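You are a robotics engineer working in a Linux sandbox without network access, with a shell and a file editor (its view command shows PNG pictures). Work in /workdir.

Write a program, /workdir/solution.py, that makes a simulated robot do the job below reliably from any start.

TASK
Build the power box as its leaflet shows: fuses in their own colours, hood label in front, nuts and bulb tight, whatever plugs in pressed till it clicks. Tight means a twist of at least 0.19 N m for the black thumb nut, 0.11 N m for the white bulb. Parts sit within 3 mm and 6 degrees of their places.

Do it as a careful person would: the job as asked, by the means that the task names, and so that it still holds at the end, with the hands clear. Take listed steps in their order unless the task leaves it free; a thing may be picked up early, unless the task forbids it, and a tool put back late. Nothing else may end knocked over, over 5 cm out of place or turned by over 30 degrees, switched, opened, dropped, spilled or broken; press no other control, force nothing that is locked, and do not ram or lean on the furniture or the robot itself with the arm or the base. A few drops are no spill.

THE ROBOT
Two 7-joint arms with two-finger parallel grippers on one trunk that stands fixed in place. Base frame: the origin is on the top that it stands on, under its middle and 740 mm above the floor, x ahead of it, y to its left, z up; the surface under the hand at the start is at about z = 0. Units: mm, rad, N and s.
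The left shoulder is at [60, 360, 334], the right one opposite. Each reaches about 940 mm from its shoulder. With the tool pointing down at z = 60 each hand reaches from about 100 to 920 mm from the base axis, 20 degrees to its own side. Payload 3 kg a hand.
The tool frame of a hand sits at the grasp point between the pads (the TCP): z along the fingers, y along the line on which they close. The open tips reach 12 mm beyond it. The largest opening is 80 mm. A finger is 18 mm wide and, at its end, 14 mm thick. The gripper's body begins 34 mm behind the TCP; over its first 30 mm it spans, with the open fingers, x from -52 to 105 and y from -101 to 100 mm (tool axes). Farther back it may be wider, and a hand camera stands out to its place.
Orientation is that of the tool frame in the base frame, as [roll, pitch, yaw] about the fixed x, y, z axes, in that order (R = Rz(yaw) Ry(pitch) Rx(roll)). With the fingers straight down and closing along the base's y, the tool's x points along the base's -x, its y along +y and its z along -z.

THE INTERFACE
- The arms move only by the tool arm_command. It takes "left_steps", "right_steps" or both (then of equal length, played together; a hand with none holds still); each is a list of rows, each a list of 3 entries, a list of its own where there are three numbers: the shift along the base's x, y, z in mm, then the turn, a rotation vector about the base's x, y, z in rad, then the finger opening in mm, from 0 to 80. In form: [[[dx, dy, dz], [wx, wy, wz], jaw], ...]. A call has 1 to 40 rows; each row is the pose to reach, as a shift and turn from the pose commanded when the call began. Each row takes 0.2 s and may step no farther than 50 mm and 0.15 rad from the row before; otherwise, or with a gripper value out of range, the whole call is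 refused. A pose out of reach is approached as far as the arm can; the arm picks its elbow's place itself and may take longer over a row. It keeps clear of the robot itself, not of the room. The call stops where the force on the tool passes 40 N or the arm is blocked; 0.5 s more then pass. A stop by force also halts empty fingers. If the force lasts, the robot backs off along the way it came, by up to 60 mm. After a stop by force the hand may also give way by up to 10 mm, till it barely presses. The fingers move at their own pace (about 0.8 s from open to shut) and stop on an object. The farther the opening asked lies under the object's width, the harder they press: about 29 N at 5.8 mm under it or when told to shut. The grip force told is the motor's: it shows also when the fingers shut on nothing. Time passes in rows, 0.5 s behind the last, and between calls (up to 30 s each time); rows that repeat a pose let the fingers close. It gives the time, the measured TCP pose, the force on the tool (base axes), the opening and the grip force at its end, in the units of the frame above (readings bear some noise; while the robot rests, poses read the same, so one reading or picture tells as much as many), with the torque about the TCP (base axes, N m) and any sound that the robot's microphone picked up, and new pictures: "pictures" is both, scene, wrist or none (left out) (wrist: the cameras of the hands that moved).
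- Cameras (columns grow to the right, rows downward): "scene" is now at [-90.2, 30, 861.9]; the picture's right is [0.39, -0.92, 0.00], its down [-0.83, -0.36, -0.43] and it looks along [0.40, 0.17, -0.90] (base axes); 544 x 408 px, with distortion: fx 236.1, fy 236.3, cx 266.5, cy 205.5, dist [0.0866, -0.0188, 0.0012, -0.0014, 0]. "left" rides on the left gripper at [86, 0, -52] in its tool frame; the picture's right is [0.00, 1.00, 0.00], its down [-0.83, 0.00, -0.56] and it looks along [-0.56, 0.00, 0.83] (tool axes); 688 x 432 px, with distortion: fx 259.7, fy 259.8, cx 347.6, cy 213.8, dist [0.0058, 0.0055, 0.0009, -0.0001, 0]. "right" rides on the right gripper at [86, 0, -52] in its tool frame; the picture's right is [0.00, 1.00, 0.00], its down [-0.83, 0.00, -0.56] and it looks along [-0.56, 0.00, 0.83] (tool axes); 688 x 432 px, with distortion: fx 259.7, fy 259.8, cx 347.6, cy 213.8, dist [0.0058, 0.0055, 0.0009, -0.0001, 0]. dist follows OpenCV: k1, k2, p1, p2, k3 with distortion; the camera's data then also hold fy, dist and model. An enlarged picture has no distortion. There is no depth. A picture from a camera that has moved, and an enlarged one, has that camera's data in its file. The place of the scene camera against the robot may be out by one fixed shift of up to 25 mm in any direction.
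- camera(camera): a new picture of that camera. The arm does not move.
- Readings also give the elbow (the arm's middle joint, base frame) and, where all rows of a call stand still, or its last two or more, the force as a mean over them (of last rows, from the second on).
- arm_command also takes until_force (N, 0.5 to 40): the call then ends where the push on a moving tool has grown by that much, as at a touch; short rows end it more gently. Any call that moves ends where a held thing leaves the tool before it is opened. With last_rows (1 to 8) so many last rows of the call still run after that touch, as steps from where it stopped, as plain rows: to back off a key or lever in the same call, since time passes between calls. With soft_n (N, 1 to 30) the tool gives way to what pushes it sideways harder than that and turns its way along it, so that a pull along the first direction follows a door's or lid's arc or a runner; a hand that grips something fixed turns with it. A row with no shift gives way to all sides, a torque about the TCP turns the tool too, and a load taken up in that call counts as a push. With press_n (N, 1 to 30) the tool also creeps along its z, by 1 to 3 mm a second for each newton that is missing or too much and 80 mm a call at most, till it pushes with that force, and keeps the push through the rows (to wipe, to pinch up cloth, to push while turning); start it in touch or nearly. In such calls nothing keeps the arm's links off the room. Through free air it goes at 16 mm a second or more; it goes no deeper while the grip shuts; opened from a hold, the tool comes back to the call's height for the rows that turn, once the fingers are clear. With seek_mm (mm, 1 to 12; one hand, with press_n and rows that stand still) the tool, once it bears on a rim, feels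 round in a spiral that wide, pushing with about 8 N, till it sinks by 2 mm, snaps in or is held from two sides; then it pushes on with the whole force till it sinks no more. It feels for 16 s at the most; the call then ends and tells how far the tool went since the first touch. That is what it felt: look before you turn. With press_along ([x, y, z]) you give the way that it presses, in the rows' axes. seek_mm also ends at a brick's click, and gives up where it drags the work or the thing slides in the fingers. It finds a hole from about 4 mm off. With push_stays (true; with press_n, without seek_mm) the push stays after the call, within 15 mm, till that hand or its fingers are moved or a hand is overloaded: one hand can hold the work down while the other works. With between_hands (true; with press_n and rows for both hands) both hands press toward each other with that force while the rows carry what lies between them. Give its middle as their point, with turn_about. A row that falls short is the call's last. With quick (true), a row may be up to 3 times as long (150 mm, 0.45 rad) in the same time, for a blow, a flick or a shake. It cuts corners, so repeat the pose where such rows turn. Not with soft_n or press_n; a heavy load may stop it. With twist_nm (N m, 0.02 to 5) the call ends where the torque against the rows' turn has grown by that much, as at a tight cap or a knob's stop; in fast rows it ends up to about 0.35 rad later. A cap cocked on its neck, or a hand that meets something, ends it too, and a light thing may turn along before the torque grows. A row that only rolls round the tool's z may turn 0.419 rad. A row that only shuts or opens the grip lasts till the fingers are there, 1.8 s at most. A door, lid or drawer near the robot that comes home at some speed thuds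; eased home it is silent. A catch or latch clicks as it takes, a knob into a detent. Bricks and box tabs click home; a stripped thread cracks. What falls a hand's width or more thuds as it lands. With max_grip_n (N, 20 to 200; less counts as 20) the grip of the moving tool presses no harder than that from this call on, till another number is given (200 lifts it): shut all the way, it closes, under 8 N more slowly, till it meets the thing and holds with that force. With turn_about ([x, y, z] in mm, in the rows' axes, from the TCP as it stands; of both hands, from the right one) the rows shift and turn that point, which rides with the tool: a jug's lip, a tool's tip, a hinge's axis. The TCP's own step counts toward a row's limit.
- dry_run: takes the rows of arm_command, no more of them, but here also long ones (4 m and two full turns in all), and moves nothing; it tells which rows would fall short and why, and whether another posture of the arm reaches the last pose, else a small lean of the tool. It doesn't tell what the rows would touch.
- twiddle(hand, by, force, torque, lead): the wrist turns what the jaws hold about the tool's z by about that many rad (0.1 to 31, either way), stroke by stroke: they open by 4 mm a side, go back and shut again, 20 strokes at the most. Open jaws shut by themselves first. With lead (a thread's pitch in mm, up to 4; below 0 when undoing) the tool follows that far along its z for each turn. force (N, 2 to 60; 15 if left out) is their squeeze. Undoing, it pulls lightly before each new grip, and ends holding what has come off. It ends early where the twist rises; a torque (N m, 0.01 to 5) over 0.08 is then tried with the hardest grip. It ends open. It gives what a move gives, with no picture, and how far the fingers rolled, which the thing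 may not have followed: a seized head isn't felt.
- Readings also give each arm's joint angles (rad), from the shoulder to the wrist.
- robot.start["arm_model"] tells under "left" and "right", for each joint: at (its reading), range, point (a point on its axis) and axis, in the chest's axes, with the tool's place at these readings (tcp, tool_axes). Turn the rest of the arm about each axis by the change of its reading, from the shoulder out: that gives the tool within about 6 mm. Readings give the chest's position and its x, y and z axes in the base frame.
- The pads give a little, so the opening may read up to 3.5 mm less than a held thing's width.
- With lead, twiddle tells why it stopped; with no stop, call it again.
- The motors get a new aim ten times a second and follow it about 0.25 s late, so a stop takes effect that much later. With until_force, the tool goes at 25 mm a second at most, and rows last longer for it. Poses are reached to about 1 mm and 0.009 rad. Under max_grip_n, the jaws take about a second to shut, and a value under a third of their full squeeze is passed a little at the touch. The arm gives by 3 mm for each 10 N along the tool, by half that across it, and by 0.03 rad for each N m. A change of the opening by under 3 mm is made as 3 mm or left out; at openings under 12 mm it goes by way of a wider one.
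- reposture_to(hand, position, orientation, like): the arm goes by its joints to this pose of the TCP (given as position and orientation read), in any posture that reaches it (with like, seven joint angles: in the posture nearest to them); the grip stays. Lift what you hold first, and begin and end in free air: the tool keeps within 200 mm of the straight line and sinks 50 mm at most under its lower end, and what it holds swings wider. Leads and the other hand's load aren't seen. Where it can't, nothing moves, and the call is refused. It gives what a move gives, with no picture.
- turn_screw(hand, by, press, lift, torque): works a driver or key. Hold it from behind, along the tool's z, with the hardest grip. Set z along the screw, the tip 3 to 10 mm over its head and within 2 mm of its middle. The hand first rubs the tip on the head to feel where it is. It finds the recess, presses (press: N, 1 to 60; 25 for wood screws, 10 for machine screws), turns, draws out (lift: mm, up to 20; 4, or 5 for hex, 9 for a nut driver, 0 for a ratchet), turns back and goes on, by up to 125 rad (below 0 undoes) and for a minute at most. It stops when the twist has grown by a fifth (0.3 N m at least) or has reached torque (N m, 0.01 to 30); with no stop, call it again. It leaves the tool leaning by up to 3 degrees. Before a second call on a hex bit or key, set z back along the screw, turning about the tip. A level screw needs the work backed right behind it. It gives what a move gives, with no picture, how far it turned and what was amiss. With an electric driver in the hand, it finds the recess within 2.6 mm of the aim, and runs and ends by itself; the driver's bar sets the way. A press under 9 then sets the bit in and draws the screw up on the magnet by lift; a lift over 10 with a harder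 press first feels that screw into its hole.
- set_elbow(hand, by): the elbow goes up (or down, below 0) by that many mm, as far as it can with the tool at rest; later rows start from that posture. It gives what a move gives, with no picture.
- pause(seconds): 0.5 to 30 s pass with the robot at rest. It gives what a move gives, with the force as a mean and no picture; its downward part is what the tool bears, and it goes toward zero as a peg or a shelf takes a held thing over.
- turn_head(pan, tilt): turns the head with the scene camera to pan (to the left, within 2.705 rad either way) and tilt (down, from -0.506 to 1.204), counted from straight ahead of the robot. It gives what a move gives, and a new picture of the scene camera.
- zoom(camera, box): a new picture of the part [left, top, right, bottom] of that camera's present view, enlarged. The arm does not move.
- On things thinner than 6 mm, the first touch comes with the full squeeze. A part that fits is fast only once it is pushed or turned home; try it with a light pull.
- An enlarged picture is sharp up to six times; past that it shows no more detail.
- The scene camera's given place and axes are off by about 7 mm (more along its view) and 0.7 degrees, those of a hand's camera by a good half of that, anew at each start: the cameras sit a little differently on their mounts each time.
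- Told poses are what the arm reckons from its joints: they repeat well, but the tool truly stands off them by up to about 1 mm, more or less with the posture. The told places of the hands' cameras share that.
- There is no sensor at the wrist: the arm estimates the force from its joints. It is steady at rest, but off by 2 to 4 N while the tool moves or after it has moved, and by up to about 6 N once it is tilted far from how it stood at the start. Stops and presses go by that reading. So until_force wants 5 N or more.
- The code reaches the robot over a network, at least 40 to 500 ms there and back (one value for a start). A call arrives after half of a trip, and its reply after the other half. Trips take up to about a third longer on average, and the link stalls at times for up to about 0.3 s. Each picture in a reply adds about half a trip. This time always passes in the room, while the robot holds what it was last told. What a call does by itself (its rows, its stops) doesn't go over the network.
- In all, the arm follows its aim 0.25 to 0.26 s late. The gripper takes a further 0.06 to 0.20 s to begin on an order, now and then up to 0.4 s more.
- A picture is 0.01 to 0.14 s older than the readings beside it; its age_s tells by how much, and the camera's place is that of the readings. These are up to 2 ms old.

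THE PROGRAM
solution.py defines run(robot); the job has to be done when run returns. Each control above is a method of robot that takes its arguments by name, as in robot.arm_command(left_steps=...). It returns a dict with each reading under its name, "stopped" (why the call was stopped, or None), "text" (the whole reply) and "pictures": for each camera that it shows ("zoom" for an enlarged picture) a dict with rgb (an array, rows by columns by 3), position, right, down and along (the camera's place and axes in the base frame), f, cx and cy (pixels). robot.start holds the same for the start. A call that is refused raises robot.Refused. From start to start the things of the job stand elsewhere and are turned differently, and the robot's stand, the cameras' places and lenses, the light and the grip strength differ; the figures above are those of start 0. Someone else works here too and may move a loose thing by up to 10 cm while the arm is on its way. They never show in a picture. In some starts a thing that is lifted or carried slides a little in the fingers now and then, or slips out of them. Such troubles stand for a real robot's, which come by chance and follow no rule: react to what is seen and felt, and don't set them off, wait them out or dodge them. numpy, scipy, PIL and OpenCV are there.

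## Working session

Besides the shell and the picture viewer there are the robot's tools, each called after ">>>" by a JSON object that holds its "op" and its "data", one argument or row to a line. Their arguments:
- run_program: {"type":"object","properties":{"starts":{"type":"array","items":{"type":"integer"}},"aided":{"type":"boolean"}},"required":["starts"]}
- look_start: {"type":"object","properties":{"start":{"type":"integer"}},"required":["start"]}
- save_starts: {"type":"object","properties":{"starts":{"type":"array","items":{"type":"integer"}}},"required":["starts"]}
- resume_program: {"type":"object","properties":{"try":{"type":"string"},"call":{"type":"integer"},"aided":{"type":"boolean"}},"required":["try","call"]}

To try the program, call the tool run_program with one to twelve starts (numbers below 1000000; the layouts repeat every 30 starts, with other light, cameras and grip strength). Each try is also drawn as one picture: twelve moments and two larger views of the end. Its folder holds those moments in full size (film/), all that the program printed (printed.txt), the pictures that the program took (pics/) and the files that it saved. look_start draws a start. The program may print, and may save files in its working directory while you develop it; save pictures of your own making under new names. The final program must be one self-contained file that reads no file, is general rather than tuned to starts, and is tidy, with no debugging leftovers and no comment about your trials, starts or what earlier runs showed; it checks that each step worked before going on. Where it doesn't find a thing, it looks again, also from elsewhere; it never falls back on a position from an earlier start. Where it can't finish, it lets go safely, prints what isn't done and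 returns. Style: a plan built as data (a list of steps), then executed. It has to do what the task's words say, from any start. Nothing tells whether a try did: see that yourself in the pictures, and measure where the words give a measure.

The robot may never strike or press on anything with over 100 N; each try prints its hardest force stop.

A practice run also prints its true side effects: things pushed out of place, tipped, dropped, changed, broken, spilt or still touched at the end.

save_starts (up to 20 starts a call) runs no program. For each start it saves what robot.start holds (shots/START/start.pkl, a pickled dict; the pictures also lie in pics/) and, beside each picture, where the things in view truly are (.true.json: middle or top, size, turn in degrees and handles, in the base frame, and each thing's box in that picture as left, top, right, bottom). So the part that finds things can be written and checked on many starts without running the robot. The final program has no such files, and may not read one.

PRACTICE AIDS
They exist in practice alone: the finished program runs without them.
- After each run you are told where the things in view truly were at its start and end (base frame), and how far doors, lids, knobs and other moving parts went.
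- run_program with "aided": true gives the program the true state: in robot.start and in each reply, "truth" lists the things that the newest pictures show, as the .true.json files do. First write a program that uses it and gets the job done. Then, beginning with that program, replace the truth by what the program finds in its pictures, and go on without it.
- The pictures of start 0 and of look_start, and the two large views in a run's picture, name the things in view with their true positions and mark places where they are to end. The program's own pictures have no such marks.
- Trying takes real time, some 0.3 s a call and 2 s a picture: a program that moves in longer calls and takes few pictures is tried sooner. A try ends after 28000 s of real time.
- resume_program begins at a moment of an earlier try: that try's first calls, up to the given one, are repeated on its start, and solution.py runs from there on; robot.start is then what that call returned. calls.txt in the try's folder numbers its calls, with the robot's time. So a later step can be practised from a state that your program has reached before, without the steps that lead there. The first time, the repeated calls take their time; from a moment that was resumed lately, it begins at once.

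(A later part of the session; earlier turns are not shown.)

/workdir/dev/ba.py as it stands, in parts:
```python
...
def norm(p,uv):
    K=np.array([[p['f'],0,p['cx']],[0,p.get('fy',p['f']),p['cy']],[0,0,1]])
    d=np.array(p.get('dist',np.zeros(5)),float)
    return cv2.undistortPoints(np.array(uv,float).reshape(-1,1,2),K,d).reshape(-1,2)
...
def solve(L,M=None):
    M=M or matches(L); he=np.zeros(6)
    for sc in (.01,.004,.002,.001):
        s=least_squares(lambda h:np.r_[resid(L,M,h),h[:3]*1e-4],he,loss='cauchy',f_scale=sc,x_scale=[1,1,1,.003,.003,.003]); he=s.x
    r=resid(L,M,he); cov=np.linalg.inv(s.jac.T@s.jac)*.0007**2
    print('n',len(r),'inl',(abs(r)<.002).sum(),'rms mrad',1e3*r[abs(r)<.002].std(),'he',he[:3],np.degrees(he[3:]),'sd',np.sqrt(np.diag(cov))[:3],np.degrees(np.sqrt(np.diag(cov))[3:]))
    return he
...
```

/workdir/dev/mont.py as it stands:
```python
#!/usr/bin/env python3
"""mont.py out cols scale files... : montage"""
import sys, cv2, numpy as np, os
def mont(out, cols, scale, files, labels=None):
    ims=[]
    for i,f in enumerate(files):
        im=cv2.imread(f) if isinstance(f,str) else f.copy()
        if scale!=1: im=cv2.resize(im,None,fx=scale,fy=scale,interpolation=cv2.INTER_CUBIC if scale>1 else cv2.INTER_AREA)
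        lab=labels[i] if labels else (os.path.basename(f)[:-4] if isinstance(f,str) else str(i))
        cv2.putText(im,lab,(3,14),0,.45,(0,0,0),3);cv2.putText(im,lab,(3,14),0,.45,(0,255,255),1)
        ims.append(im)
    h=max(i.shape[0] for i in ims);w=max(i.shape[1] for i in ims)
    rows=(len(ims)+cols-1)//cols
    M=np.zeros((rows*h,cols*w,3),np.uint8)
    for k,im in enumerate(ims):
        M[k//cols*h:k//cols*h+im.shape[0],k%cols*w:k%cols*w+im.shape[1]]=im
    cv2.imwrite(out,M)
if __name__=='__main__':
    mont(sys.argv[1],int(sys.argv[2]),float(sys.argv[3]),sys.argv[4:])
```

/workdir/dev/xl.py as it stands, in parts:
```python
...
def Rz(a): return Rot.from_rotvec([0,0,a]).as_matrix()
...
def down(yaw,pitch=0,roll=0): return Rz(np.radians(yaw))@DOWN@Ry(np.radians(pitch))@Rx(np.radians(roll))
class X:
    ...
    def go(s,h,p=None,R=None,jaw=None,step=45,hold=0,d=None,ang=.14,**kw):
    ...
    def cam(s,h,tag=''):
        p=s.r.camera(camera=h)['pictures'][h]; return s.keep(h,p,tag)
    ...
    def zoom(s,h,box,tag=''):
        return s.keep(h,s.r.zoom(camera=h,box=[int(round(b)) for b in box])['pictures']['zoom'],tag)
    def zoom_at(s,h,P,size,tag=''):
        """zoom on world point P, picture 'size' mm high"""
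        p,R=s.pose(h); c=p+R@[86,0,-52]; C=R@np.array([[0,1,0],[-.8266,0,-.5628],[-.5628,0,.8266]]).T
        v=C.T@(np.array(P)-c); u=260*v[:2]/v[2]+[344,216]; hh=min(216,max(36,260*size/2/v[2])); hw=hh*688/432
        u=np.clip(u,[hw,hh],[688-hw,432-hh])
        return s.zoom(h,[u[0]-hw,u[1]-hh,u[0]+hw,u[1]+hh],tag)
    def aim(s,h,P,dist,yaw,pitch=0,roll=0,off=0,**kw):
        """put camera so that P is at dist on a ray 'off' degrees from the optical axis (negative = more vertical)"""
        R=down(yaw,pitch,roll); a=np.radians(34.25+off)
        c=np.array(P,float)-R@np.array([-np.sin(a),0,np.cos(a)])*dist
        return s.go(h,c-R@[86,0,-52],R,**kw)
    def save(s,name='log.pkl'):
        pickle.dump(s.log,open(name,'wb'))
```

View /workdir/dev/v/a.png

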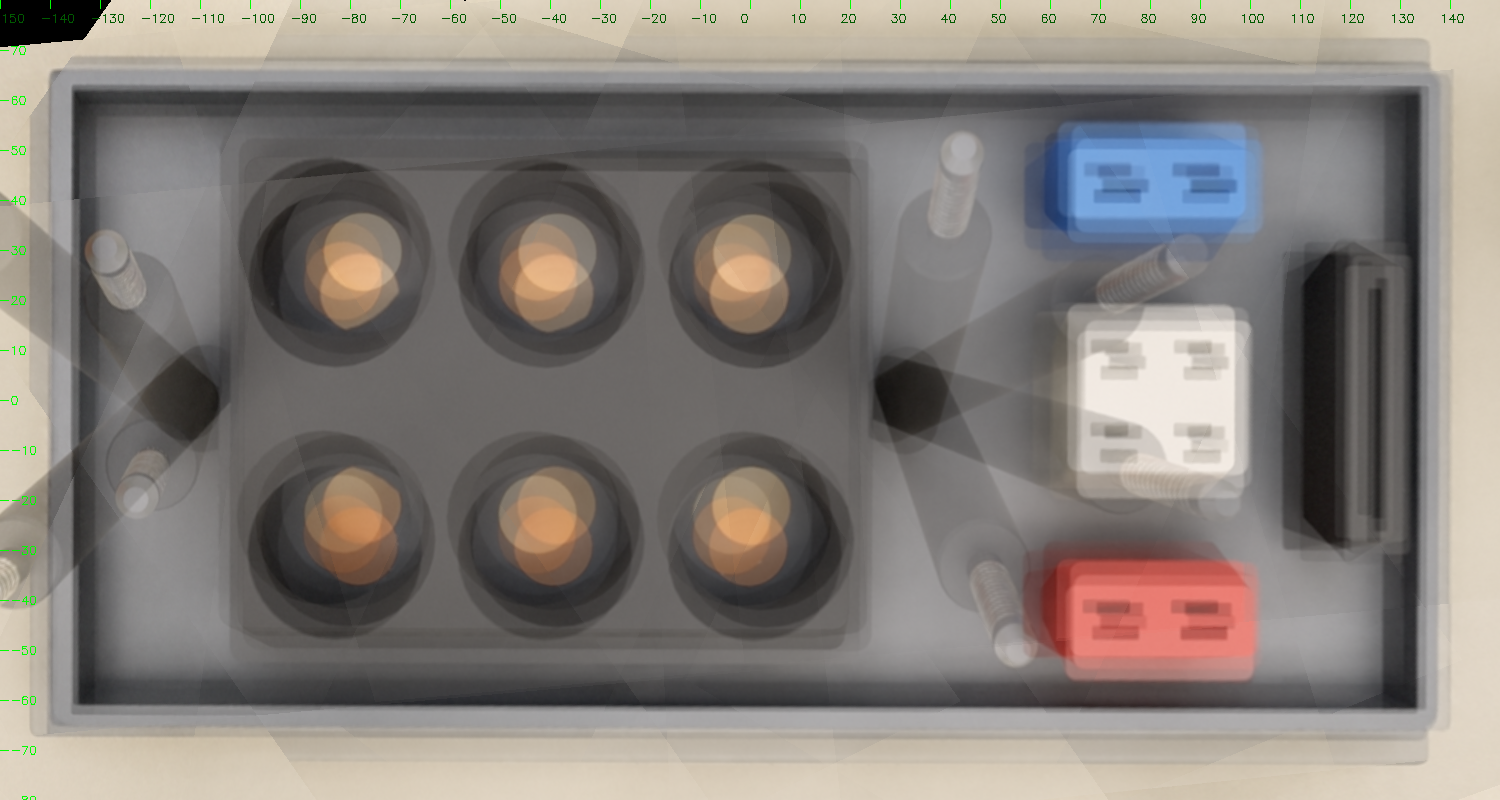

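```bash
cd /workdir; mkdir -p src; cat > src/10_geometry.py <<'EOF'
import itertools
from dataclasses import dataclass, field

import cv2
import numpy as np
from scipy import ndimage
from scipy.spatial.transform import Rotation

# ---------------------------------------------------------------------------
# Frames
# ---------------------------------------------------------------------------

X, Y, Z = np.eye(3)


def unit(v):
    v = np.asarray(v, float)
    return v / np.maximum(np.linalg.norm(v, axis=-1, keepdims=True), 1e-12)


def turn(vector):
    """Rotation matrix of a rotation vector."""
    return cv2.Rodrigues(np.asarray(vector, float))[0]


def turn_vector(matrix):
    return Rotation.from_matrix(matrix).as_rotvec()


def about(axis, degrees):
    return turn(unit(axis) * np.radians(degrees))


def angle_between(a, b):
    return np.degrees(np.arccos(np.clip(unit(a) @ unit(b), -1, 1)))


class Frame:
    """A place and an orientation; `a @ b` chains frames, `a(points)` maps points."""

    def __init__(self, p=(0, 0, 0), R=np.eye(3)):
        self.p, self.R = np.array(p, float), np.array(R, float)

    def __matmul__(self, other):
        return Frame(self(other.p), self.R @ other.R)

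    def __call__(self, points):
        return np.asarray(points, float) @ self.R.T + self.p

    @property
    def inv(self):
        return Frame(-self.R.T @ self.p, self.R.T)

    @property
    def yaw(self):
        return np.degrees(np.arctan2(self.R[1, 0], self.R[0, 0]))

    def shifted(self, by):
        return Frame(self.p + by, self.R)

    def raised(self, by):
        return self.shifted(by * Z)

    def nudged(self, step):
        """Shifted by step[:3] and turned about its own origin by step[3:], in the outer axes."""
        return Frame(self.p + step[:3], turn(step[3:]) @ self.R)

    def step_to(self, other):
        return np.r_[other.p - self.p, turn_vector(other.R @ self.R.T)]

    def __repr__(self):
        return f"{np.round(self.p, 1)} {np.round(Rotation.from_matrix(self.R).as_euler('ZYX', degrees=True), 1)}"


def flat(x, y, z=0.0, yaw=0.0):
    return Frame((x, y, z), about(Z, yaw))


# ---------------------------------------------------------------------------
# Shapes: convex solids whose edges can be matched to pictures
# ---------------------------------------------------------------------------

class Solid:
    """A convex body lofted through rings of points. A `mark` is only the outline of its last ring."""

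    def __init__(self, rings, colour, mark=False, edges=True):
        self.rings, self.colour, self.mark, self.edges = np.array(rings, float), colour, mark, edges

    def at(self, frame):
        return Solid(frame(self.rings), self.colour, self.mark, self.edges)

    def faces(self):
        """Outward normals of the side faces (ring, segment) and of both caps, and all face planes."""
        r, ahead = self.rings, np.roll(self.rings, -1, 1)
        sides = unit(np.cross(ahead[1:] - r[:-1], r[1:] - ahead[:-1]))
        top = unit(np.cross(r[-1], ahead[-1]).sum(0))
        normals = np.vstack([sides.reshape(-1, 3), -top, top])
        points = np.vstack([r[:-1].reshape(-1, 3), r[0, 0], r[-1, 0]])
        return sides, top, np.c_[normals, (normals * points).sum(1)]


def ring(x, y, z, wide, deep, corner=0.0):
    """A level rectangle with rounded corners, counter-clockwise."""
    points = []
    for k, (sx, sy) in enumerate(((1, 1), (-1, 1), (-1, -1), (1, -1))):
        for a in (k + np.linspace(0, 1, 5 if corner else 1)) * np.pi / 2:
            points.append((x + sx * (wide / 2 - corner) + corner * np.cos(a),
                           y + sy * (deep / 2 - corner) + corner * np.sin(a), z))
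    return np.array(points)


def block(x, y, wide, deep, low, high, colour, corner=0.0, **how):
    return Solid([ring(x, y, z, wide, deep, corner) for z in (low, high)], colour, **how)


def lathe(x, y, profile, colour, sides=32, **how):
    """A round body from (radius, height) pairs."""
    a = np.arange(sides) * 2 * np.pi / sides
    return Solid([np.c_[x + r * np.cos(a), y + r * np.sin(a), np.full(sides, z)] for r, z in profile], colour, **how)


def slot(x, y, wide, deep, z, corner=0.0):
    return block(x, y, wide, deep, z - 1, z, "dark", corner, mark=True)


def circle(x, y, radius, z, colour="dark"):
    return lathe(x, y, [(radius, z - 1), (radius, z)], colour, mark=True)


class Shape:
    """Solids in one frame, with points sampled along all their edges."""

    def __init__(self, solids, spacing=1.5):
        self.solids, self.bodies = solids, []
        ends, normals, owner, count = [], [], [], 0
        for index, solid in enumerate(solids):
            m, n = solid.rings.shape[:2]
            ids = count + np.arange(m * n).reshape(m, n)
            count += m * n
            sides, top, planes = solid.faces()
            if not solid.mark:
                middle = solid.rings.mean((0, 1))
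                self.bodies.append((planes, middle, np.linalg.norm(solid.rings - middle, axis=2).max()))
            if not solid.edges:
                continue
            layers = np.concatenate([np.tile(-top, (1, n, 1)), sides, np.tile(top, (1, n, 1))])
            along = np.stack([ids, np.roll(ids, -1, 1)], -1)
            if solid.mark:
                groups = [(along[-1], np.stack([layers[-1], -layers[-1] * 0], -2))]
            else:
                groups = [(along, np.stack([layers[:-1], layers[1:]], -2)),
                          (np.stack([ids[:-1], ids[1:]], -1), np.stack([sides, np.roll(sides, 1, 1)], -2))]
            for pairs, faces in groups:
                ends.append(pairs.reshape(-1, 2))
                normals.append(faces.reshape(-1, 2, 3))
                owner.append(np.full(len(ends[-1]), index))
        self.corners = np.vstack([s.rings.reshape(-1, 3) for s in solids])
        if not ends:
            return
        ends, normals, owner = np.vstack(ends), np.vstack(normals), np.concatenate(owner)
        span = self.corners[ends[:, 1]] - self.corners[ends[:, 0]]
        length = np.linalg.norm(span, axis=1)
        counts = np.maximum(1, np.round(length / spacing)).astype(int)
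        edge = np.repeat(np.arange(len(ends)), counts)
        self.ends, self.part = ends[edge], (np.concatenate([np.arange(c) for c in counts]) + 0.5) / counts[edge]
        self.points = self.corners[self.ends[:, 0]] + span[edge] * self.part[:, None]
        self.tangents, self.normals, self.owner = unit(span)[edge], normals[edge], owner[edge]
        self.weight = np.minimum(1.0, (length / counts)[edge] / spacing)
        self.sharp = (self.normals[:, 0] * self.normals[:, 1]).sum(1) < 0.8

    def hides(self, eye, points, slack=0.3):
        """Which of the points lie behind or inside this shape, seen from the eye (all in the shape's frame)."""
        hidden = np.zeros(len(points), bool)
        rays = points - eye
        length = np.linalg.norm(rays, axis=1)
        rays = rays / length[:, None]
        for planes, middle, radius in self.bodies:
            to = middle - eye
            near = np.flatnonzero(~hidden & (to @ to - (rays @ to) ** 2 < radius ** 2))
            rate = rays[near] @ planes[:, :3].T
            with np.errstate(divide="ignore", invalid="ignore"):
                t = (planes[:, 3] - slack - planes[:, :3] @ eye) / rate
            enter = np.where(rate < 0, t, 0).max(1, initial=0)
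            leave = np.where(rate >= 0, t, np.inf).min(1, initial=np.inf)
            hidden[near] = enter < np.minimum(leave, length[near])
        return hidden

    def seen_edges(self, eye):
        """Indices of the edge points that show from the eye, and whether each lies on a solid's outline."""
        facing = np.einsum("nij,nj->ni", self.normals, eye - self.points) > 0
        outline = facing[:, 0] != facing[:, 1]
        index = np.flatnonzero(outline | (self.sharp & facing.any(1)))
        index = index[~self.hides(eye, self.points[index])]
        return index, outline[index]
EOF
cat > src/20_view.py <<'EOF'


# ---------------------------------------------------------------------------
# Pictures
# ---------------------------------------------------------------------------

class View:
    """One picture with its camera; `correction` is the camera's true frame within the told one."""

    def __init__(self, picture, correction=Frame()):
        self.rgb = np.ascontiguousarray(picture["rgb"])
        u, _, vt = np.linalg.svd(np.array([picture["right"], picture["down"], picture["along"]], float).T)
        self.told = Frame(picture["position"], u @ vt)
        self.frame = self.told @ correction
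        self.focal = np.array([picture["f"], picture.get("fy", picture["f"])], float)
        self.centre = np.array([picture["cx"], picture["cy"]], float)
        self.dist = np.array(picture.get("dist", np.zeros(5)), float)
        self.size = np.array(self.rgb.shape[1::-1])
        self.screens = []
        self._tones = None

    @property
    def tones(self):
        """Log colours, in which an edge between dark faces counts like one between bright faces."""
        if self._tones is None:
            self._tones = cv2.GaussianBlur(np.log(self.rgb.astype(np.float32) + 25), (0, 0), 0.8)
        return self._tones

    def depth(self, points):
        return (points - self.frame.p) @ self.frame.R[:, 2]

    def project(self, points):
        v = (np.asarray(points, float) - self.frame.p) @ self.frame.R
        n = np.clip(v[..., :2] / np.maximum(v[..., 2:], 1e-3), -2.2, 2.2)
        if self.dist.any():
            k1, k2, p1, p2, k3 = self.dist
            x, y = n[..., 0], n[..., 1]
            r2 = x * x + y * y
            bulge = np.minimum(r2, 3.0)
            n = n * (1 + bulge * (k1 + bulge * (k2 + bulge * k3)))[..., None] + np.stack(
                [2 * p1 * x * y + p2 * (r2 + 2 * x * x), p1 * (r2 + 2 * y * y) + 2 * p2 * x * y], -1)
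        return n * self.focal + self.centre

    def rays(self, pixels):
        n = ((np.asarray(pixels, float) - self.centre) / self.focal).reshape(-1, 1, 2)
        n = cv2.undistortPoints(n, np.eye(3), self.dist).reshape(-1, 2)
        return unit(np.c_[n, np.ones(len(n))] @ self.frame.R.T).reshape(*np.shape(pixels)[:-1], 3)

    def on_level(self, pixels, z):
        """Where the rays through these pixels meet the level plane at height z."""
        rays = self.rays(pixels)
        return self.frame.p + rays * (z - self.frame.p[2]) / np.minimum(rays[..., 2:], -1e-3)

    def inside(self, pixels, margin=0):
        return ((pixels >= margin) & (pixels <= self.size - 1 - margin)).all(-1)

    def screened(self, points, others=()):
        """Which points are behind the robot's fingers or one of the other (shape, frame) pairs."""
        hidden = np.zeros(len(points), bool)
        for shape, frame in [*self.screens, *others]:
            back = frame.inv
            hidden |= shape.hides(back(self.frame.p), back(points))
        return hidden


def sample(image, pixels):
    pixels = pixels.astype(np.float32)
    return cv2.remap(image, pixels[..., 0], pixels[..., 1], cv2.INTER_LINEAR, borderMode=cv2.BORDER_REPLICATE)


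class Edges:
    """The visible edge points of a shape in one view, with the edge strength across each of them."""

    def __init__(self, shape, frame, view, reach, others=()):
        index, _ = shape.seen_edges(frame.inv(view.frame.p))
        points = frame(shape.points[index])
        keep = view.inside(view.project(points), 3) & (view.depth(points) > 20)
        keep[keep] = ~view.screened(points[keep], others)
        self.index, self.points = index[keep], points[keep]
        self.weight = shape.weight[self.index]
        self.pixels = view.project(self.points)
        along = unit(view.project(self.points + 0.1 * shape.tangents[self.index] @ frame.R.T) - self.pixels)
        self.across = along[:, ::-1] * (1, -1)
        self.slope = np.stack([((view.project(self.points + 0.1 * e) - self.pixels) * self.across).sum(1) * 10
                               for e in np.eye(3)], 1)
        self.rates = np.c_[self.slope, np.cross(self.points - frame.p, self.slope)]
        self.scale = view.focal[0] / view.depth(self.points)
        self.half = int(np.clip(np.ceil(reach * self.scale.max(initial=1)), 3, 90))
        self.offsets = np.arange(-self.half, self.half + 1)
        if len(self.index) == 0:
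            self.strength = self.peaks = self.places = np.zeros((0, len(self.offsets)))
            return
        line = self.pixels[:, None] + self.across[:, None] * np.arange(-self.half - 2, self.half + 3)[:, None]
        tones = sum(sample(view.tones, line + along[:, None] * s) for s in (-2, 0, 2)) / 3
        rise = np.sqrt(((tones[:, 2:] - tones[:, :-2]) ** 2).mean(-1))
        before, here, after = rise[:, :-2], rise[:, 1:-1], rise[:, 2:]
        self.strength = here ** 2 / (here ** 2 + 0.08 ** 2)
        self.peaks = np.where((here > before) & (here >= after), self.strength, 0)
        self.places = self.offsets + np.clip(0.5 * (before - after) / np.minimum(before - 2 * here + after, -1e-6), -1, 1)

    def match(self, moved, spread):
        """For points moved across by so many pixels: the place of the likeliest edge and its weight."""
        width = np.maximum(spread * self.scale, 0.7)[:, None]
        merit = self.peaks * np.exp(-0.5 * ((self.places - moved[:, None]) / width) ** 2)
        best = merit.argmax(1)
        rows = np.arange(len(best))
        return self.places[rows, best], merit[rows, best] * self.weight
EOF
cat > dev/core.py <<'EOF'
import glob, pickle, sys, os, json
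for _f in sorted(glob.glob('/workdir/src/*.py')):
    exec(compile(open(_f).read(), _f, 'exec'))
np.set_printoptions(precision=2,suppress=True,linewidth=170)
sys.path.insert(0,'/workdir/dev')
from mont import mont
def draw(view, items, scale=1, gamma=1):
    im=np.ascontiguousarray((255*(view.rgb[...,::-1]/255.)**gamma).astype(np.uint8))
    if scale!=1: im=cv2.resize(im,None,fx=scale,fy=scale,interpolation=cv2.INTER_CUBIC)
    for shape,frame in items:
        i,_=shape.seen_edges(frame.inv(view.frame.p)); P=frame(shape.points[i])
        P=P[(view.depth(P)>10)]; P=P[~view.screened(P)] if len(P) else P
        for u in (view.project(P)+.5)*scale-.5:
            if 0<=u[0]<im.shape[1]-1 and 0<=u[1]<im.shape[0]-1: im[int(round(u[1])),int(round(u[0]))]=(0,255,0); im[int(round(u[1]))+1-1,int(round(u[0]))+1]=(0,255,0)
    return im
def hef(v): return Frame(v[:3],turn(v[3:]))
EOF
cat > dev/pfit.py <<'EOF'
"""development: parametric fit of shape dimensions, poses and hand-eye offsets"""
from core import *
def pfit(P, free, scene, pics, sched=(3,2,1.2,.7,.4,.25,.15,.1), sig={}, verbose=True):
    """P: dict of params. scene(P)-> dict key->list of solids ; pics: list of (picture, fn(P)->(correction, [(key, frame)], screens))"""
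    P=dict(P); P0=dict(P)
    for spread in sched:
        shapes={k:Shape(s,1.0) for k,s in scene(P).items()}
        obs=[]
        for pic,fn in pics:
            he,items,scr=fn(P); v=View(pic,he); v.screens=scr
            v._tones=pic.setdefault('_t',v.tones) if '_t' not in pic else pic['_t']
            for j,(k,fr) in enumerate(items):
                e=Edges(shapes[k],fr,v,spread*2.5,[(shapes[k2],f2) for j2,(k2,f2) in enumerate(items) if j2!=j])
                if len(e.index): obs.append((v,fn,j,k,e))
        def pred(Q):
            cs={k:np.vstack([s.rings.reshape(-1,3) for s in ss]) for k,ss in scene(Q).items()}
            out=[]
            for v,fn,j,k,e in obs:
                he,items,_=fn(Q); v.frame=v.told@he; sh=shapes[k]
                en=sh.ends[e.index]; t=sh.part[e.index,None]
                pts=items[j][1](cs[k][en[:,0]]*(1-t)+cs[k][en[:,1]]*t)
                out.append(((v.project(pts)-e.pixels)*e.across).sum(1))
            return np.concatenate(out)
        J=np.stack([pred({**P,n:P[n]+.01})*100 for n in free],1)
        d=np.zeros(len(free)); cut=np.cumsum([len(o[-1].index) for o in obs])[:-1]
        pr=np.array([1/sig.get(n,5)**2 for n in free]); off=np.array([P[n]-P0[n] for n in free])
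        for it in range(6):
            m=[o[-1].match(mv,spread) for o,mv in zip(obs,np.split(J@d,cut))]
            t=np.concatenate([a for a,b in m]); w=np.concatenate([b for a,b in m])
            H=J.T@(J*w[:,None])/10+np.diag(pr); d=np.linalg.solve(H,J.T@(w*t)/10-pr*off)
        for n,x in zip(free,d): P[n]+=x
        r=t-J@d
    sd=np.sqrt(np.diag(np.linalg.inv(H)))
    if verbose:
        print('rms px %.2f'%np.sqrt((w*r*r).sum()/w.sum()),'support %.2f'%w.mean())
        print(', '.join('%s=%.2f%s'%(n,P[n],'' if s<.15 else '(±%.1f)'%s) for n,s in zip(free,sd)))
    return P
def hep(P,h='h'): return Frame([P[h+k] for k in 'xyz'],turn(np.radians([P[h+k] for k in 'abc'])))
def posep(P,o): return Frame([P[o+k] for k in 'xyz'],about(Z,P[o+'c'])@about(Y,P[o+'b'])@about(X,P[o+'a']))
def six(o,*v): return dict(zip([o+k for k in 'xyzabc'],v))
def show(P,scene,pics,out,cols=3,scale=1,gamma=.7):
    shapes={k:Shape(s,.7) for k,s in scene(P).items()}; ims=[]
    for pic,fn in pics:
        he,items,scr=fn(P); v=View(pic,he); v.screens=scr
        ims.append(draw(v,[(shapes[k],f) for k,f in items],scale,gamma))
    mont(out,cols,1,ims)
EOF
cat > dev/m_ch.py <<'EOF'
from pfit import *
L=[p for p in pickle.load(open('/workdir/runs/005_start0/log.pkl','rb')) if 'dist' not in p and p['tag']!='jaw']
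P=dict(**six('h',-.48,4.6,2.08,-.02,-.395,-.288),**six('o',252,179,0,0,0,-95),
 bl=290,bw=146,bh=8,rl=277,rw=133,rh=22,ril=269,riw=125,cx=-41,cl=124,cw=98,ch=32,px=41,py=27,wr=17,dr=8,dz=10,
 pd=72,pr=8,ph=80,sr=4,sh=101,tr=2.5,fx=80,fy=44,fl=36,fw=18,fh=28,fs=8,fsl=9,fsw=2.5,
 ex=80,el=32,eh=28,es=8,et=8,esl=7,esw=2.5,gx=120,gl=12,gw=58,gh=28,gsl=2.5,gsw=49)
def scene(P):
    g=lambda *a:[P[k] for k in a]; p=type('p',(),P)
    s=[block(0,0,p.bl,p.bw,0,p.bh,'grey',3),slot(0,0,p.rl,p.rw,p.rh,2),slot(0,0,p.ril,p.riw,p.rh),
       block(p.cx,0,p.cl,p.cw,p.bh,p.ch,'black',3)]
    for i in(-1,0,1):
        for j in(-1,1): s+=[circle(p.cx+i*p.px,j*p.py,p.wr,p.ch)]
    for i in(-1,1):
        x=p.cx+i*p.pd
        s+=[lathe(x,0,[(p.pr,p.bh),(p.pr,p.ph)],'black'),lathe(x,0,[(p.sr,p.ph),(p.sr,p.sh-1.5),(p.tr,p.sh)],'steel')]
        s+=[block(p.fx,i*p.fy,p.fl,p.fw,p.bh,p.fh,'red',2)]+[slot(p.fx+j*p.fs,i*p.fy,p.fsl,p.fsw,p.fh) for j in(-1,1)]
        s+=[slot(p.ex+j*p.es,i*p.et,p.esl,p.esw,p.eh) for j in(-1,1)]
    s+=[block(p.ex,0,p.el,p.el,p.bh,p.eh,'white',2),block(p.gx,0,p.gl,p.gw,p.bh,p.gh,'black'),slot(p.gx,0,p.gsl,p.gsw,p.gh)]
    d=[circle(p.cx+i*p.px,j*p.py,p.dr,p.dz) for i in(-1,0,1) for j in(-1,1)]
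    return {'c':s}
pics=[(p,lambda P:(hep(P),[('c',posep(P,'o'))],[])) for p in L]
if __name__=='__main__':
    free=[k for k in P if k not in('oa','ob','oz','dr','dz')]
    P=pfit(P,free,scene,pics,sig={'ha':.5,'hb':.5,'hc':.5,'hz':2})
    P=pfit(P,free+['oa','ob','oz'],scene,pics,sched=(1,.5,.25,.15,.1))
    show(P,scene,[pics[i] for i in(0,2,3,12)],'/workdir/dev/v/a.png',2)
    json.dump(P,open('/workdir/dev/ch.json','w'))
EOF
cd dev; time python3 m_ch.py
```

```text
rms px 0.39 support 0.67
hx=-0.13, hy=5.14, hz=3.66(±0.2), ha=-0.02, hb=-0.69, hc=0.09, ox=252.06, oy=179.10, oc=-95.65, bl=288.22(±0.2), bw=143.88, bh=14.36, rl=276.50(±0.2), rw=132.44, rh=22.16, ril=268.20(±0.2), riw=124.07, cx=-39.99, cl=120.10, cw=93.91, ch=32.07, px=40.00, py=25.99, wr=16.58, pd=71.99, pr=6.87, ph=81.55, sr=3.00, sh=100.37(±0.2), tr=2.87, fx=78.05, fy=41.99, fl=35.96, fw=18.08, fh=30.14, fs=8.49, fsl=8.88(±0.2), fsw=2.46, ex=78.06, el=32.15, eh=30.15, es=7.99, et=7.99, esl=7.08(±0.2), esw=2.46, gx=119.24, gl=11.41, gw=57.04, gh=29.82, gsl=2.49, gsw=48.61(±0.4)
rms px 0.39 support 0.67
hx=-0.22, hy=5.15, hz=3.66(±0.2), ha=-0.02, hb=-0.67, hc=0.08, ox=252.07, oy=179.05, oc=-95.64, bl=288.18(±0.2), bw=143.87, bh=12.82(±0.8), rl=276.53(±0.2), rw=132.43, rh=20.56(±0.7), ril=268.23(±0.2), riw=124.07, cx=-40.06, cl=120.09, cw=93.90, ch=30.48(±0.7), px=40.00, py=25.98, wr=16.57, pd=71.97, pr=6.88, ph=80.03(±0.8), sr=3.00, sh=98.86(±0.8), tr=2.86, fx=77.98, fy=41.99, fl=35.95, fw=18.08, fh=28.63(±0.7), fs=8.50, fsl=8.89(±0.2), fsw=2.46, ex=77.99, el=32.14, eh=28.65(±0.8), es=7.99, et=7.99, esl=7.08(±0.2), esw=2.46, gx=119.18, gl=11.39, gw=57.02, gh=28.32(±0.8), gsl=2.49, gsw=48.60(±0.4), oa=0.05, ob=0.05, oz=1.57(±0.8)
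real	0m12.220s
user	0m14.627s
sys	0m0.457s
```

View /workdir/dev/v/a.png

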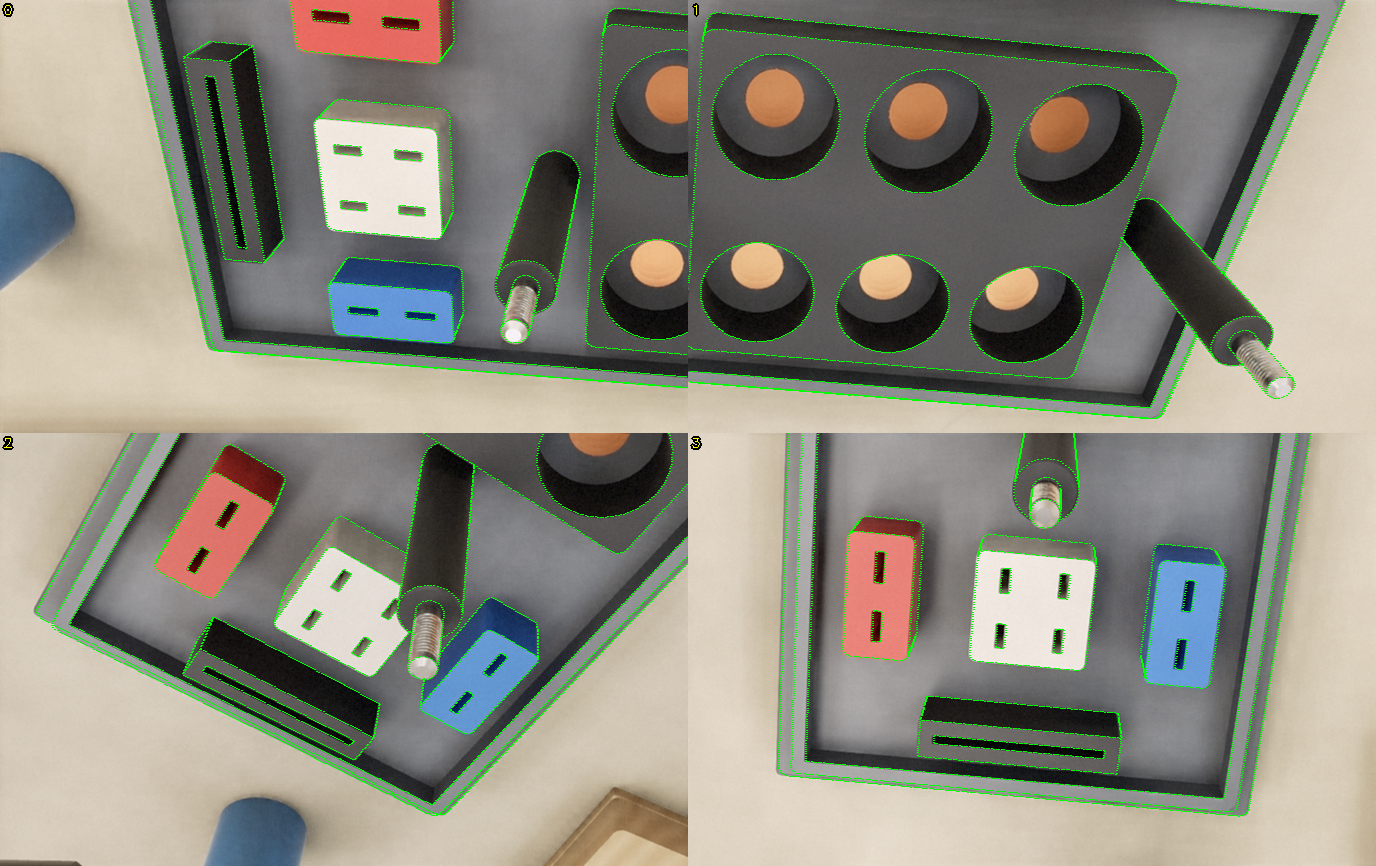

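```bash
cd /workdir; cat >> dev/xl.py <<'EOF'
import json
def layout(robot):
    for s in range(30):
        d=pickle.load(open(f'/workdir/shots/{s}/start.pkl','rb'))
        if np.linalg.norm(np.array(d['left_position'])-robot.start['left_position'])<3: 
            return s,json.load(open(f'/workdir/shots/{s}/pics/000_scene.true.json'))['things']
def thing(T,name,k=0):
    t=[t for t in T if name in t['name']][k]; return np.array(t['centre']),t['yaw']
def fingers(x,h):
    for w in (80,30,0):
        x.go(h,jaw=w); x.cam(h,'jaw')
        if w==80: x.zoom(h,[100,265,330,409],'jaw'); x.zoom(h,[366,265,596,409],'jaw')
        else: x.zoom(h,[230,275,458,418],'jaw')
    x.go(h,jaw=80)
def radial(h,P): return np.degrees(np.arctan2(P[1]-(360 if h=='left' else -360),P[0]-60))
def survey(x,h,P,size,tag,dist=200,yaws=(-100,-30,40,110),offs=(-12,8,-20,8),wide=False):
    r=radial(h,P)+(40 if h=='right' else -40)
    for yw,off in zip(yaws,offs):
        x.aim(h,P,dist,r+yw,off=off)
        if wide: x.cam(h,tag+'_w')
        x.zoom_at(h,P,size,tag)
def chassis_views(x,h,T):
    C,yw=thing(T,'chassis'); C[2]=30
    E=C+Rz(np.radians(yw))@[75,0,0]
    r=radial(h,C)+(40 if h=='right' else -40)
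    for dy,off,pitch in zip((-120,-40,40,120),(-15,-5,-15,-5),(0,15,0,15)):
        x.aim(h,C,260,r+dy,pitch,off=off); x.zoom_at(h,E,125,'ch'); x.zoom_at(h,2*C-E,125,'ch')
EOF
cat > solution.py <<'EOF'
import sys; sys.path.insert(0,'/workdir/dev')
from xl import *
def run(robot):
    x=X(robot); s,T=layout(robot)
    if s==2:
        x.go('left',[330,650,380]); h='right'; x.go(h,[400,-100,260])
        fingers(x,h); chassis_views(x,h,T)
        for n,size in (('blue fuse',60),('relay',60),('board',80),('plug',60)):
            survey(x,h,thing(T,n)[0],size,n)
        survey(x,h,np.array([445,-30,15.]),230,'rack',dist=260)
        survey(x,h,np.array([300,-200,25.]),170,'bulb',dist=220,wide=True)
        survey(x,h,thing(T,'cell',3)[0]+[0,0,10],100,'cell',dist=230)
        x.go(h,[400,0,260])
        survey(x,h,np.array([495,180,5.]),80,'lying',dist=260,yaws=(-120,-70,-20),offs=(0,8,0))
    if s==4:
        x.go('left',[330,650,380]); h='right'; x.go(h,[400,-100,260])
        fingers(x,h); chassis_views(x,h,T)
        for n,size in (('blue fuse',60),('relay',60),('plug',60)):
            survey(x,h,thing(T,n)[0],size,n,dist=240)
    if s==1:
        h='right'; x.go('left',[400,200,350]); x.go(h,[400,-400,260])
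        fingers(x,h); 
        for n,size in (('plug',60),('bulb',90)):
            survey(x,h,thing(T,n)[0],size,n,dist=220)
        chassis_views(x,h,T); x.go(h,[350,-500,300],down(0))
        h='left'; fingers(x,h); chassis_views(x,h,T)
        survey(x,h,thing(T,'plate')[0],140,'plate',dist=260,yaws=(-30,20,70,110),offs=(-12,8,-20,8))
        x.go(h,[380,100,300])
        H,yw=thing(T,'hood'); H[2]=120
        survey(x,h,H,260,'hood',dist=280)
        for k in(-1,1): survey(x,h,H+Rz(np.radians(yw))@[90*k,0,-5],70,'hood',dist=220,yaws=(-60,30,110),offs=(-20,5,-10))
    x.save()
EOF
```

```text
(no output)
```

>>> {"op": "run_program", "data": {
  "starts": [1,2,4]
}}

```text
start 1: the program ran to its end; ended at 113 s after 94 calls; force stops 0; side effects: none; picture: runs/006_start1/film.png
truly, at the start (base frame, mm): power box chassis middle [216.0, -108.0, 51.0], turned -119.0 degrees; large blue cell middle [537.0, -439.0, 34.0], turned 174.0 degrees; large blue cell middle [302.0, -327.0, 34.0], turned -110.0 degrees; large blue cell middle [587.0, -523.0, 34.0], turned 139.0 degrees; large blue cell middle [421.0, -642.0, 34.0], turned 78.0 degrees; large blue cell middle [240.0, -607.0, 34.0], turned -12.0 degrees; contact plate middle [434.0, -21.0, 9.0], turned -95.0 degrees; red fuse middle [435.0, -311.0, 25.0], turned -91.0 degrees; blue fuse middle [434.0, -371.0, 25.0], turned -91.0 degrees; yellow relay middle [302.0, -486.0, 20.0], turned -111.0 degrees; charger board middle [432.0, -480.0, 34.0], turned -91.0 degrees; black thumb nut middle [466.0, -160.0, 8.0], turned -93.0 degrees; black thumb nut middle [408.0, -210.0, 8.0], turned -172.0 degrees; orange hood middle [307.0, 267.0, 68.0], turned -129.0 degrees; red isolator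 plug middle [449.0, -595.0, 12.0], turned -7.0 degrees; white bulb middle [346.0, -564.0, 33.0], turned 72.0 degrees
truly, at the end (base frame, mm): power box chassis middle [216.0, -108.0, 51.0], turned -119.0 degrees; large blue cell middle [537.0, -439.0, 34.0], turned 174.0 degrees; large blue cell middle [302.0, -327.0, 34.0], turned -110.0 degrees; large blue cell middle [587.0, -523.0, 34.0], turned 139.0 degrees; large blue cell middle [421.0, -642.0, 34.0], turned 78.0 degrees; large blue cell middle [240.0, -607.0, 34.0], turned -12.0 degrees; contact plate middle [434.0, -21.0, 9.0], turned -95.0 degrees; red fuse middle [435.0, -311.0, 25.0], turned -91.0 degrees; blue fuse middle [434.0, -371.0, 25.0], turned -91.0 degrees; yellow relay middle [302.0, -486.0, 20.0], turned -111.0 degrees; charger board middle [432.0, -480.0, 34.0], turned -91.0 degrees; black thumb nut middle [466.0, -160.0, 8.0], turned -93.0 degrees; black thumb nut middle [408.0, -210.0, 8.0], turned -172.0 degrees; orange hood middle [307.0, 267.0, 68.0], turned -129.0 degrees; red isolator plug middle [449.0, -595.0, 12.0], turned -7.0 degrees; white bulb middle [346.0, -564.0, 33.0], turned 72.0 degrees

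start 2: the program ran to its end; ended at 105 s after 92 calls; force stops 0; side effects: none; picture: runs/006_start2/film.png
truly, at the start (base frame, mm): power box chassis middle [302.0, 302.0, 51.0], turned 88.0 degrees; large blue cell middle [149.0, 168.0, 34.0], turned 0.0 degrees; large blue cell middle [640.0, -3.0, 34.0], turned -102.0 degrees; large blue cell middle [89.0, 86.0, 34.0], turned 32.0 degrees; large blue cell middle [365.0, 100.0, 34.0], turned 74.0 degrees; large blue cell middle [222.0, -145.0, 34.0], turned 168.0 degrees; large blue cell middle [237.0, 78.0, 34.0], turned 76.0 degrees; contact plate middle [460.0, 348.0, 9.0], turned 105.0 degrees; red fuse middle [500.0, 198.0, 5.0], turned -18.0 degrees; blue fuse middle [445.0, 20.0, 25.0], turned -90.0 degrees; yellow relay middle [375.0, -4.0, 20.0], turned -19.0 degrees; charger board middle [445.0, -89.0, 34.0], turned -90.0 degrees; black thumb nut middle [420.0, 219.0, 8.0], turned -72.0 degrees; black thumb nut middle [495.0, 160.0, 8.0], turned -87.0 degrees; orange hood middle [208.0, 616.0, 68.0], turned 158.0 degrees; red isolator plug middle [443.0, -220.0, 21.0], turned 138.0 degrees
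truly, at the end (base frame, mm): power box chassis middle [302.0, 302.0, 51.0], turned 88.0 degrees; large blue cell middle [149.0, 168.0, 34.0], turned 0.0 degrees; large blue cell middle [640.0, -3.0, 34.0], turned -102.0 degrees; large blue cell middle [89.0, 86.0, 34.0], turned 32.0 degrees; large blue cell middle [365.0, 100.0, 34.0], turned 74.0 degrees; large blue cell middle [222.0, -145.0, 34.0], turned 168.0 degrees; large blue cell middle [237.0, 78.0, 34.0], turned 76.0 degrees; contact plate middle [460.0, 348.0, 9.0], turned 105.0 degrees; red fuse middle [500.0, 198.0, 5.0], turned -18.0 degrees; blue fuse middle [445.0, 20.0, 25.0], turned -90.0 degrees; yellow relay middle [375.0, -4.0, 20.0], turned -19.0 degrees; charger board middle [445.0, -89.0, 34.0], turned -90.0 degrees; black thumb nut middle [420.0, 219.0, 8.0], turned -72.0 degrees; black thumb nut middle [495.0, 160.0, 8.0], turned -87.0 degrees; orange hood middle [208.0, 616.0, 68.0], turned 158.0 degrees; red isolator plug middle [443.0, -220.0, 21.0], turned 138.0 degrees

start 4: the program ran to its end; ended at 66 s after 49 calls; force stops 0; side effects: none; picture: runs/006_start4/film.png
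truly, at the start (base frame, mm): power box chassis middle [305.0, 250.0, 51.0], turned -90.0 degrees; large blue cell middle [170.0, 254.0, 34.0], turned 58.0 degrees; large blue cell middle [158.0, -39.0, 34.0], turned -2.0 degrees; large blue cell middle [503.0, -257.0, 34.0], turned 132.0 degrees; large blue cell middle [177.0, 183.0, 34.0], turned 99.0 degrees; large blue cell middle [138.0, 17.0, 34.0], turned -114.0 degrees; large blue cell middle [206.0, -94.0, 34.0], turned -32.0 degrees; contact plate middle [455.0, 419.0, 9.0], turned 104.0 degrees; red fuse middle [457.0, 95.0, 25.0], turned -91.0 degrees; blue fuse middle [456.0, -35.0, 26.0], turned -18.0 degrees; yellow relay middle [543.0, 22.0, 14.0], turned 47.0 degrees; charger board middle [455.0, -73.0, 34.0], turned -91.0 degrees; black thumb nut middle [458.0, 274.0, 8.0], turned -99.0 degrees; black thumb nut middle [422.0, 171.0, 8.0], turned -110.0 degrees; orange hood middle [280.0, 590.0, 68.0], turned -100.0 degrees; red isolator plug middle [381.0, -106.0, 21.0], turned 11.0 degrees
truly, at the end (base frame, mm): power box chassis middle [305.0, 250.0, 51.0], turned -90.0 degrees; large blue cell middle [170.0, 254.0, 34.0], turned 58.0 degrees; large blue cell middle [158.0, -39.0, 34.0], turned -2.0 degrees; large blue cell middle [503.0, -257.0, 34.0], turned 132.0 degrees; large blue cell middle [177.0, 183.0, 34.0], turned 99.0 degrees; large blue cell middle [138.0, 17.0, 34.0], turned -114.0 degrees; large blue cell middle [206.0, -94.0, 34.0], turned -32.0 degrees; contact plate middle [455.0, 419.0, 9.0], turned 104.0 degrees; red fuse middle [457.0, 95.0, 25.0], turned -91.0 degrees; blue fuse middle [456.0, -35.0, 26.0], turned -18.0 degrees; yellow relay middle [543.0, 22.0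, 14.0], turned 47.0 degrees; charger board middle [455.0, -73.0, 34.0], turned -91.0 degrees; black thumb nut middle [458.0, 274.0, 8.0], turned -99.0 degrees; black thumb nut middle [422.0, 171.0, 8.0], turned -110.0 degrees; orange hood middle [280.0, 590.0, 68.0], turned -100.0 degrees; red isolator plug middle [381.0, -106.0, 21.0], turned 11.0 degrees
```

```bash
cd /workdir; ls runs; cat > dev/tags.py <<'EOF'
from core import *
def load(run): return pickle.load(open(glob.glob(f'/workdir/runs/{run}*/log.pkl')[0],'rb'))
if __name__=='__main__':
    ims=[];lab=[]
    for a in sys.argv[3:]:
        run,tag=a.split(':'); L=load(run)
        for i,p in enumerate(L):
            if p['tag']==tag: ims.append(p['rgb'][...,::-1].copy()); lab.append(f'{run}:{i} {tag}')
    mont('/workdir/dev/v/a.png',int(sys.argv[1]),float(sys.argv[2]),ims,lab)
EOF
cd dev; python3 tags.py 4 .7 "007:blue fuse" 007:relay 007:board 007:plug 007:bulb 007:lying
```

```text
003_start2
004_start2
005_start0
006_start1
006_start2
006_start4Traceback (most recent call last):
  File "/workdir/dev/tags.py", line 6, in <module>
    run,tag=a.split(':'); L=load(run)
                            ~~~~^^^^^
  File "/workdir/dev/tags.py", line 2, in load
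    def load(run): return pickle.load(open(glob.glob(f'/workdir/runs/{run}*/log.pkl')[0],'rb'))
                                           ~~~~~~~~~~~~~~~~~~~~~~~~~~~~~~~~~~~~~~~~~~^^^
IndexError: list index out of range
```

View /workdir/dev/v/a.png

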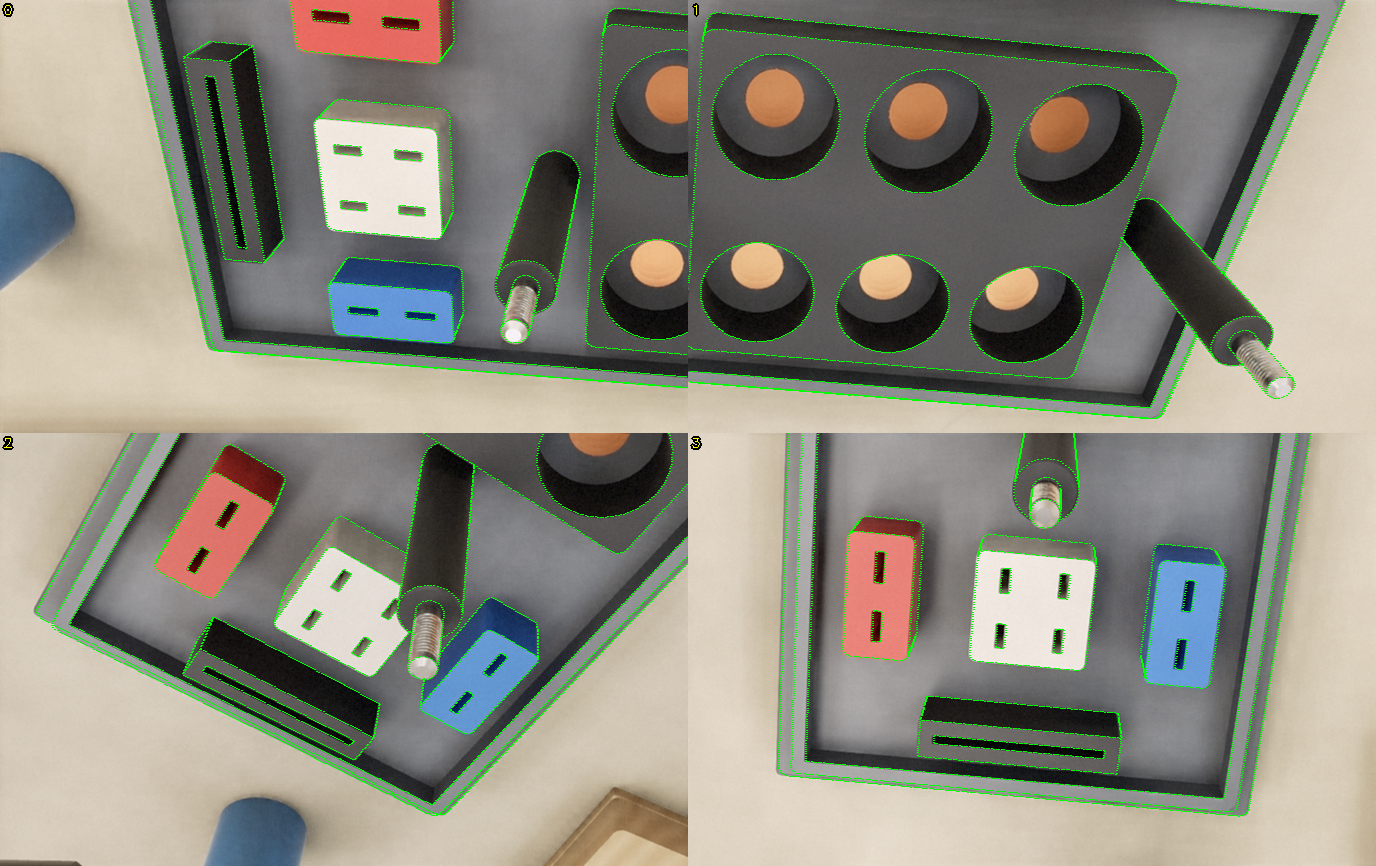

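```bash
cd /workdir/dev; R=006_start2; python3 tags.py 4 .6 "$R:blue fuse" $R:relay $R:board $R:plug $R:bulb $R:lying
```

```text
(no output)
```

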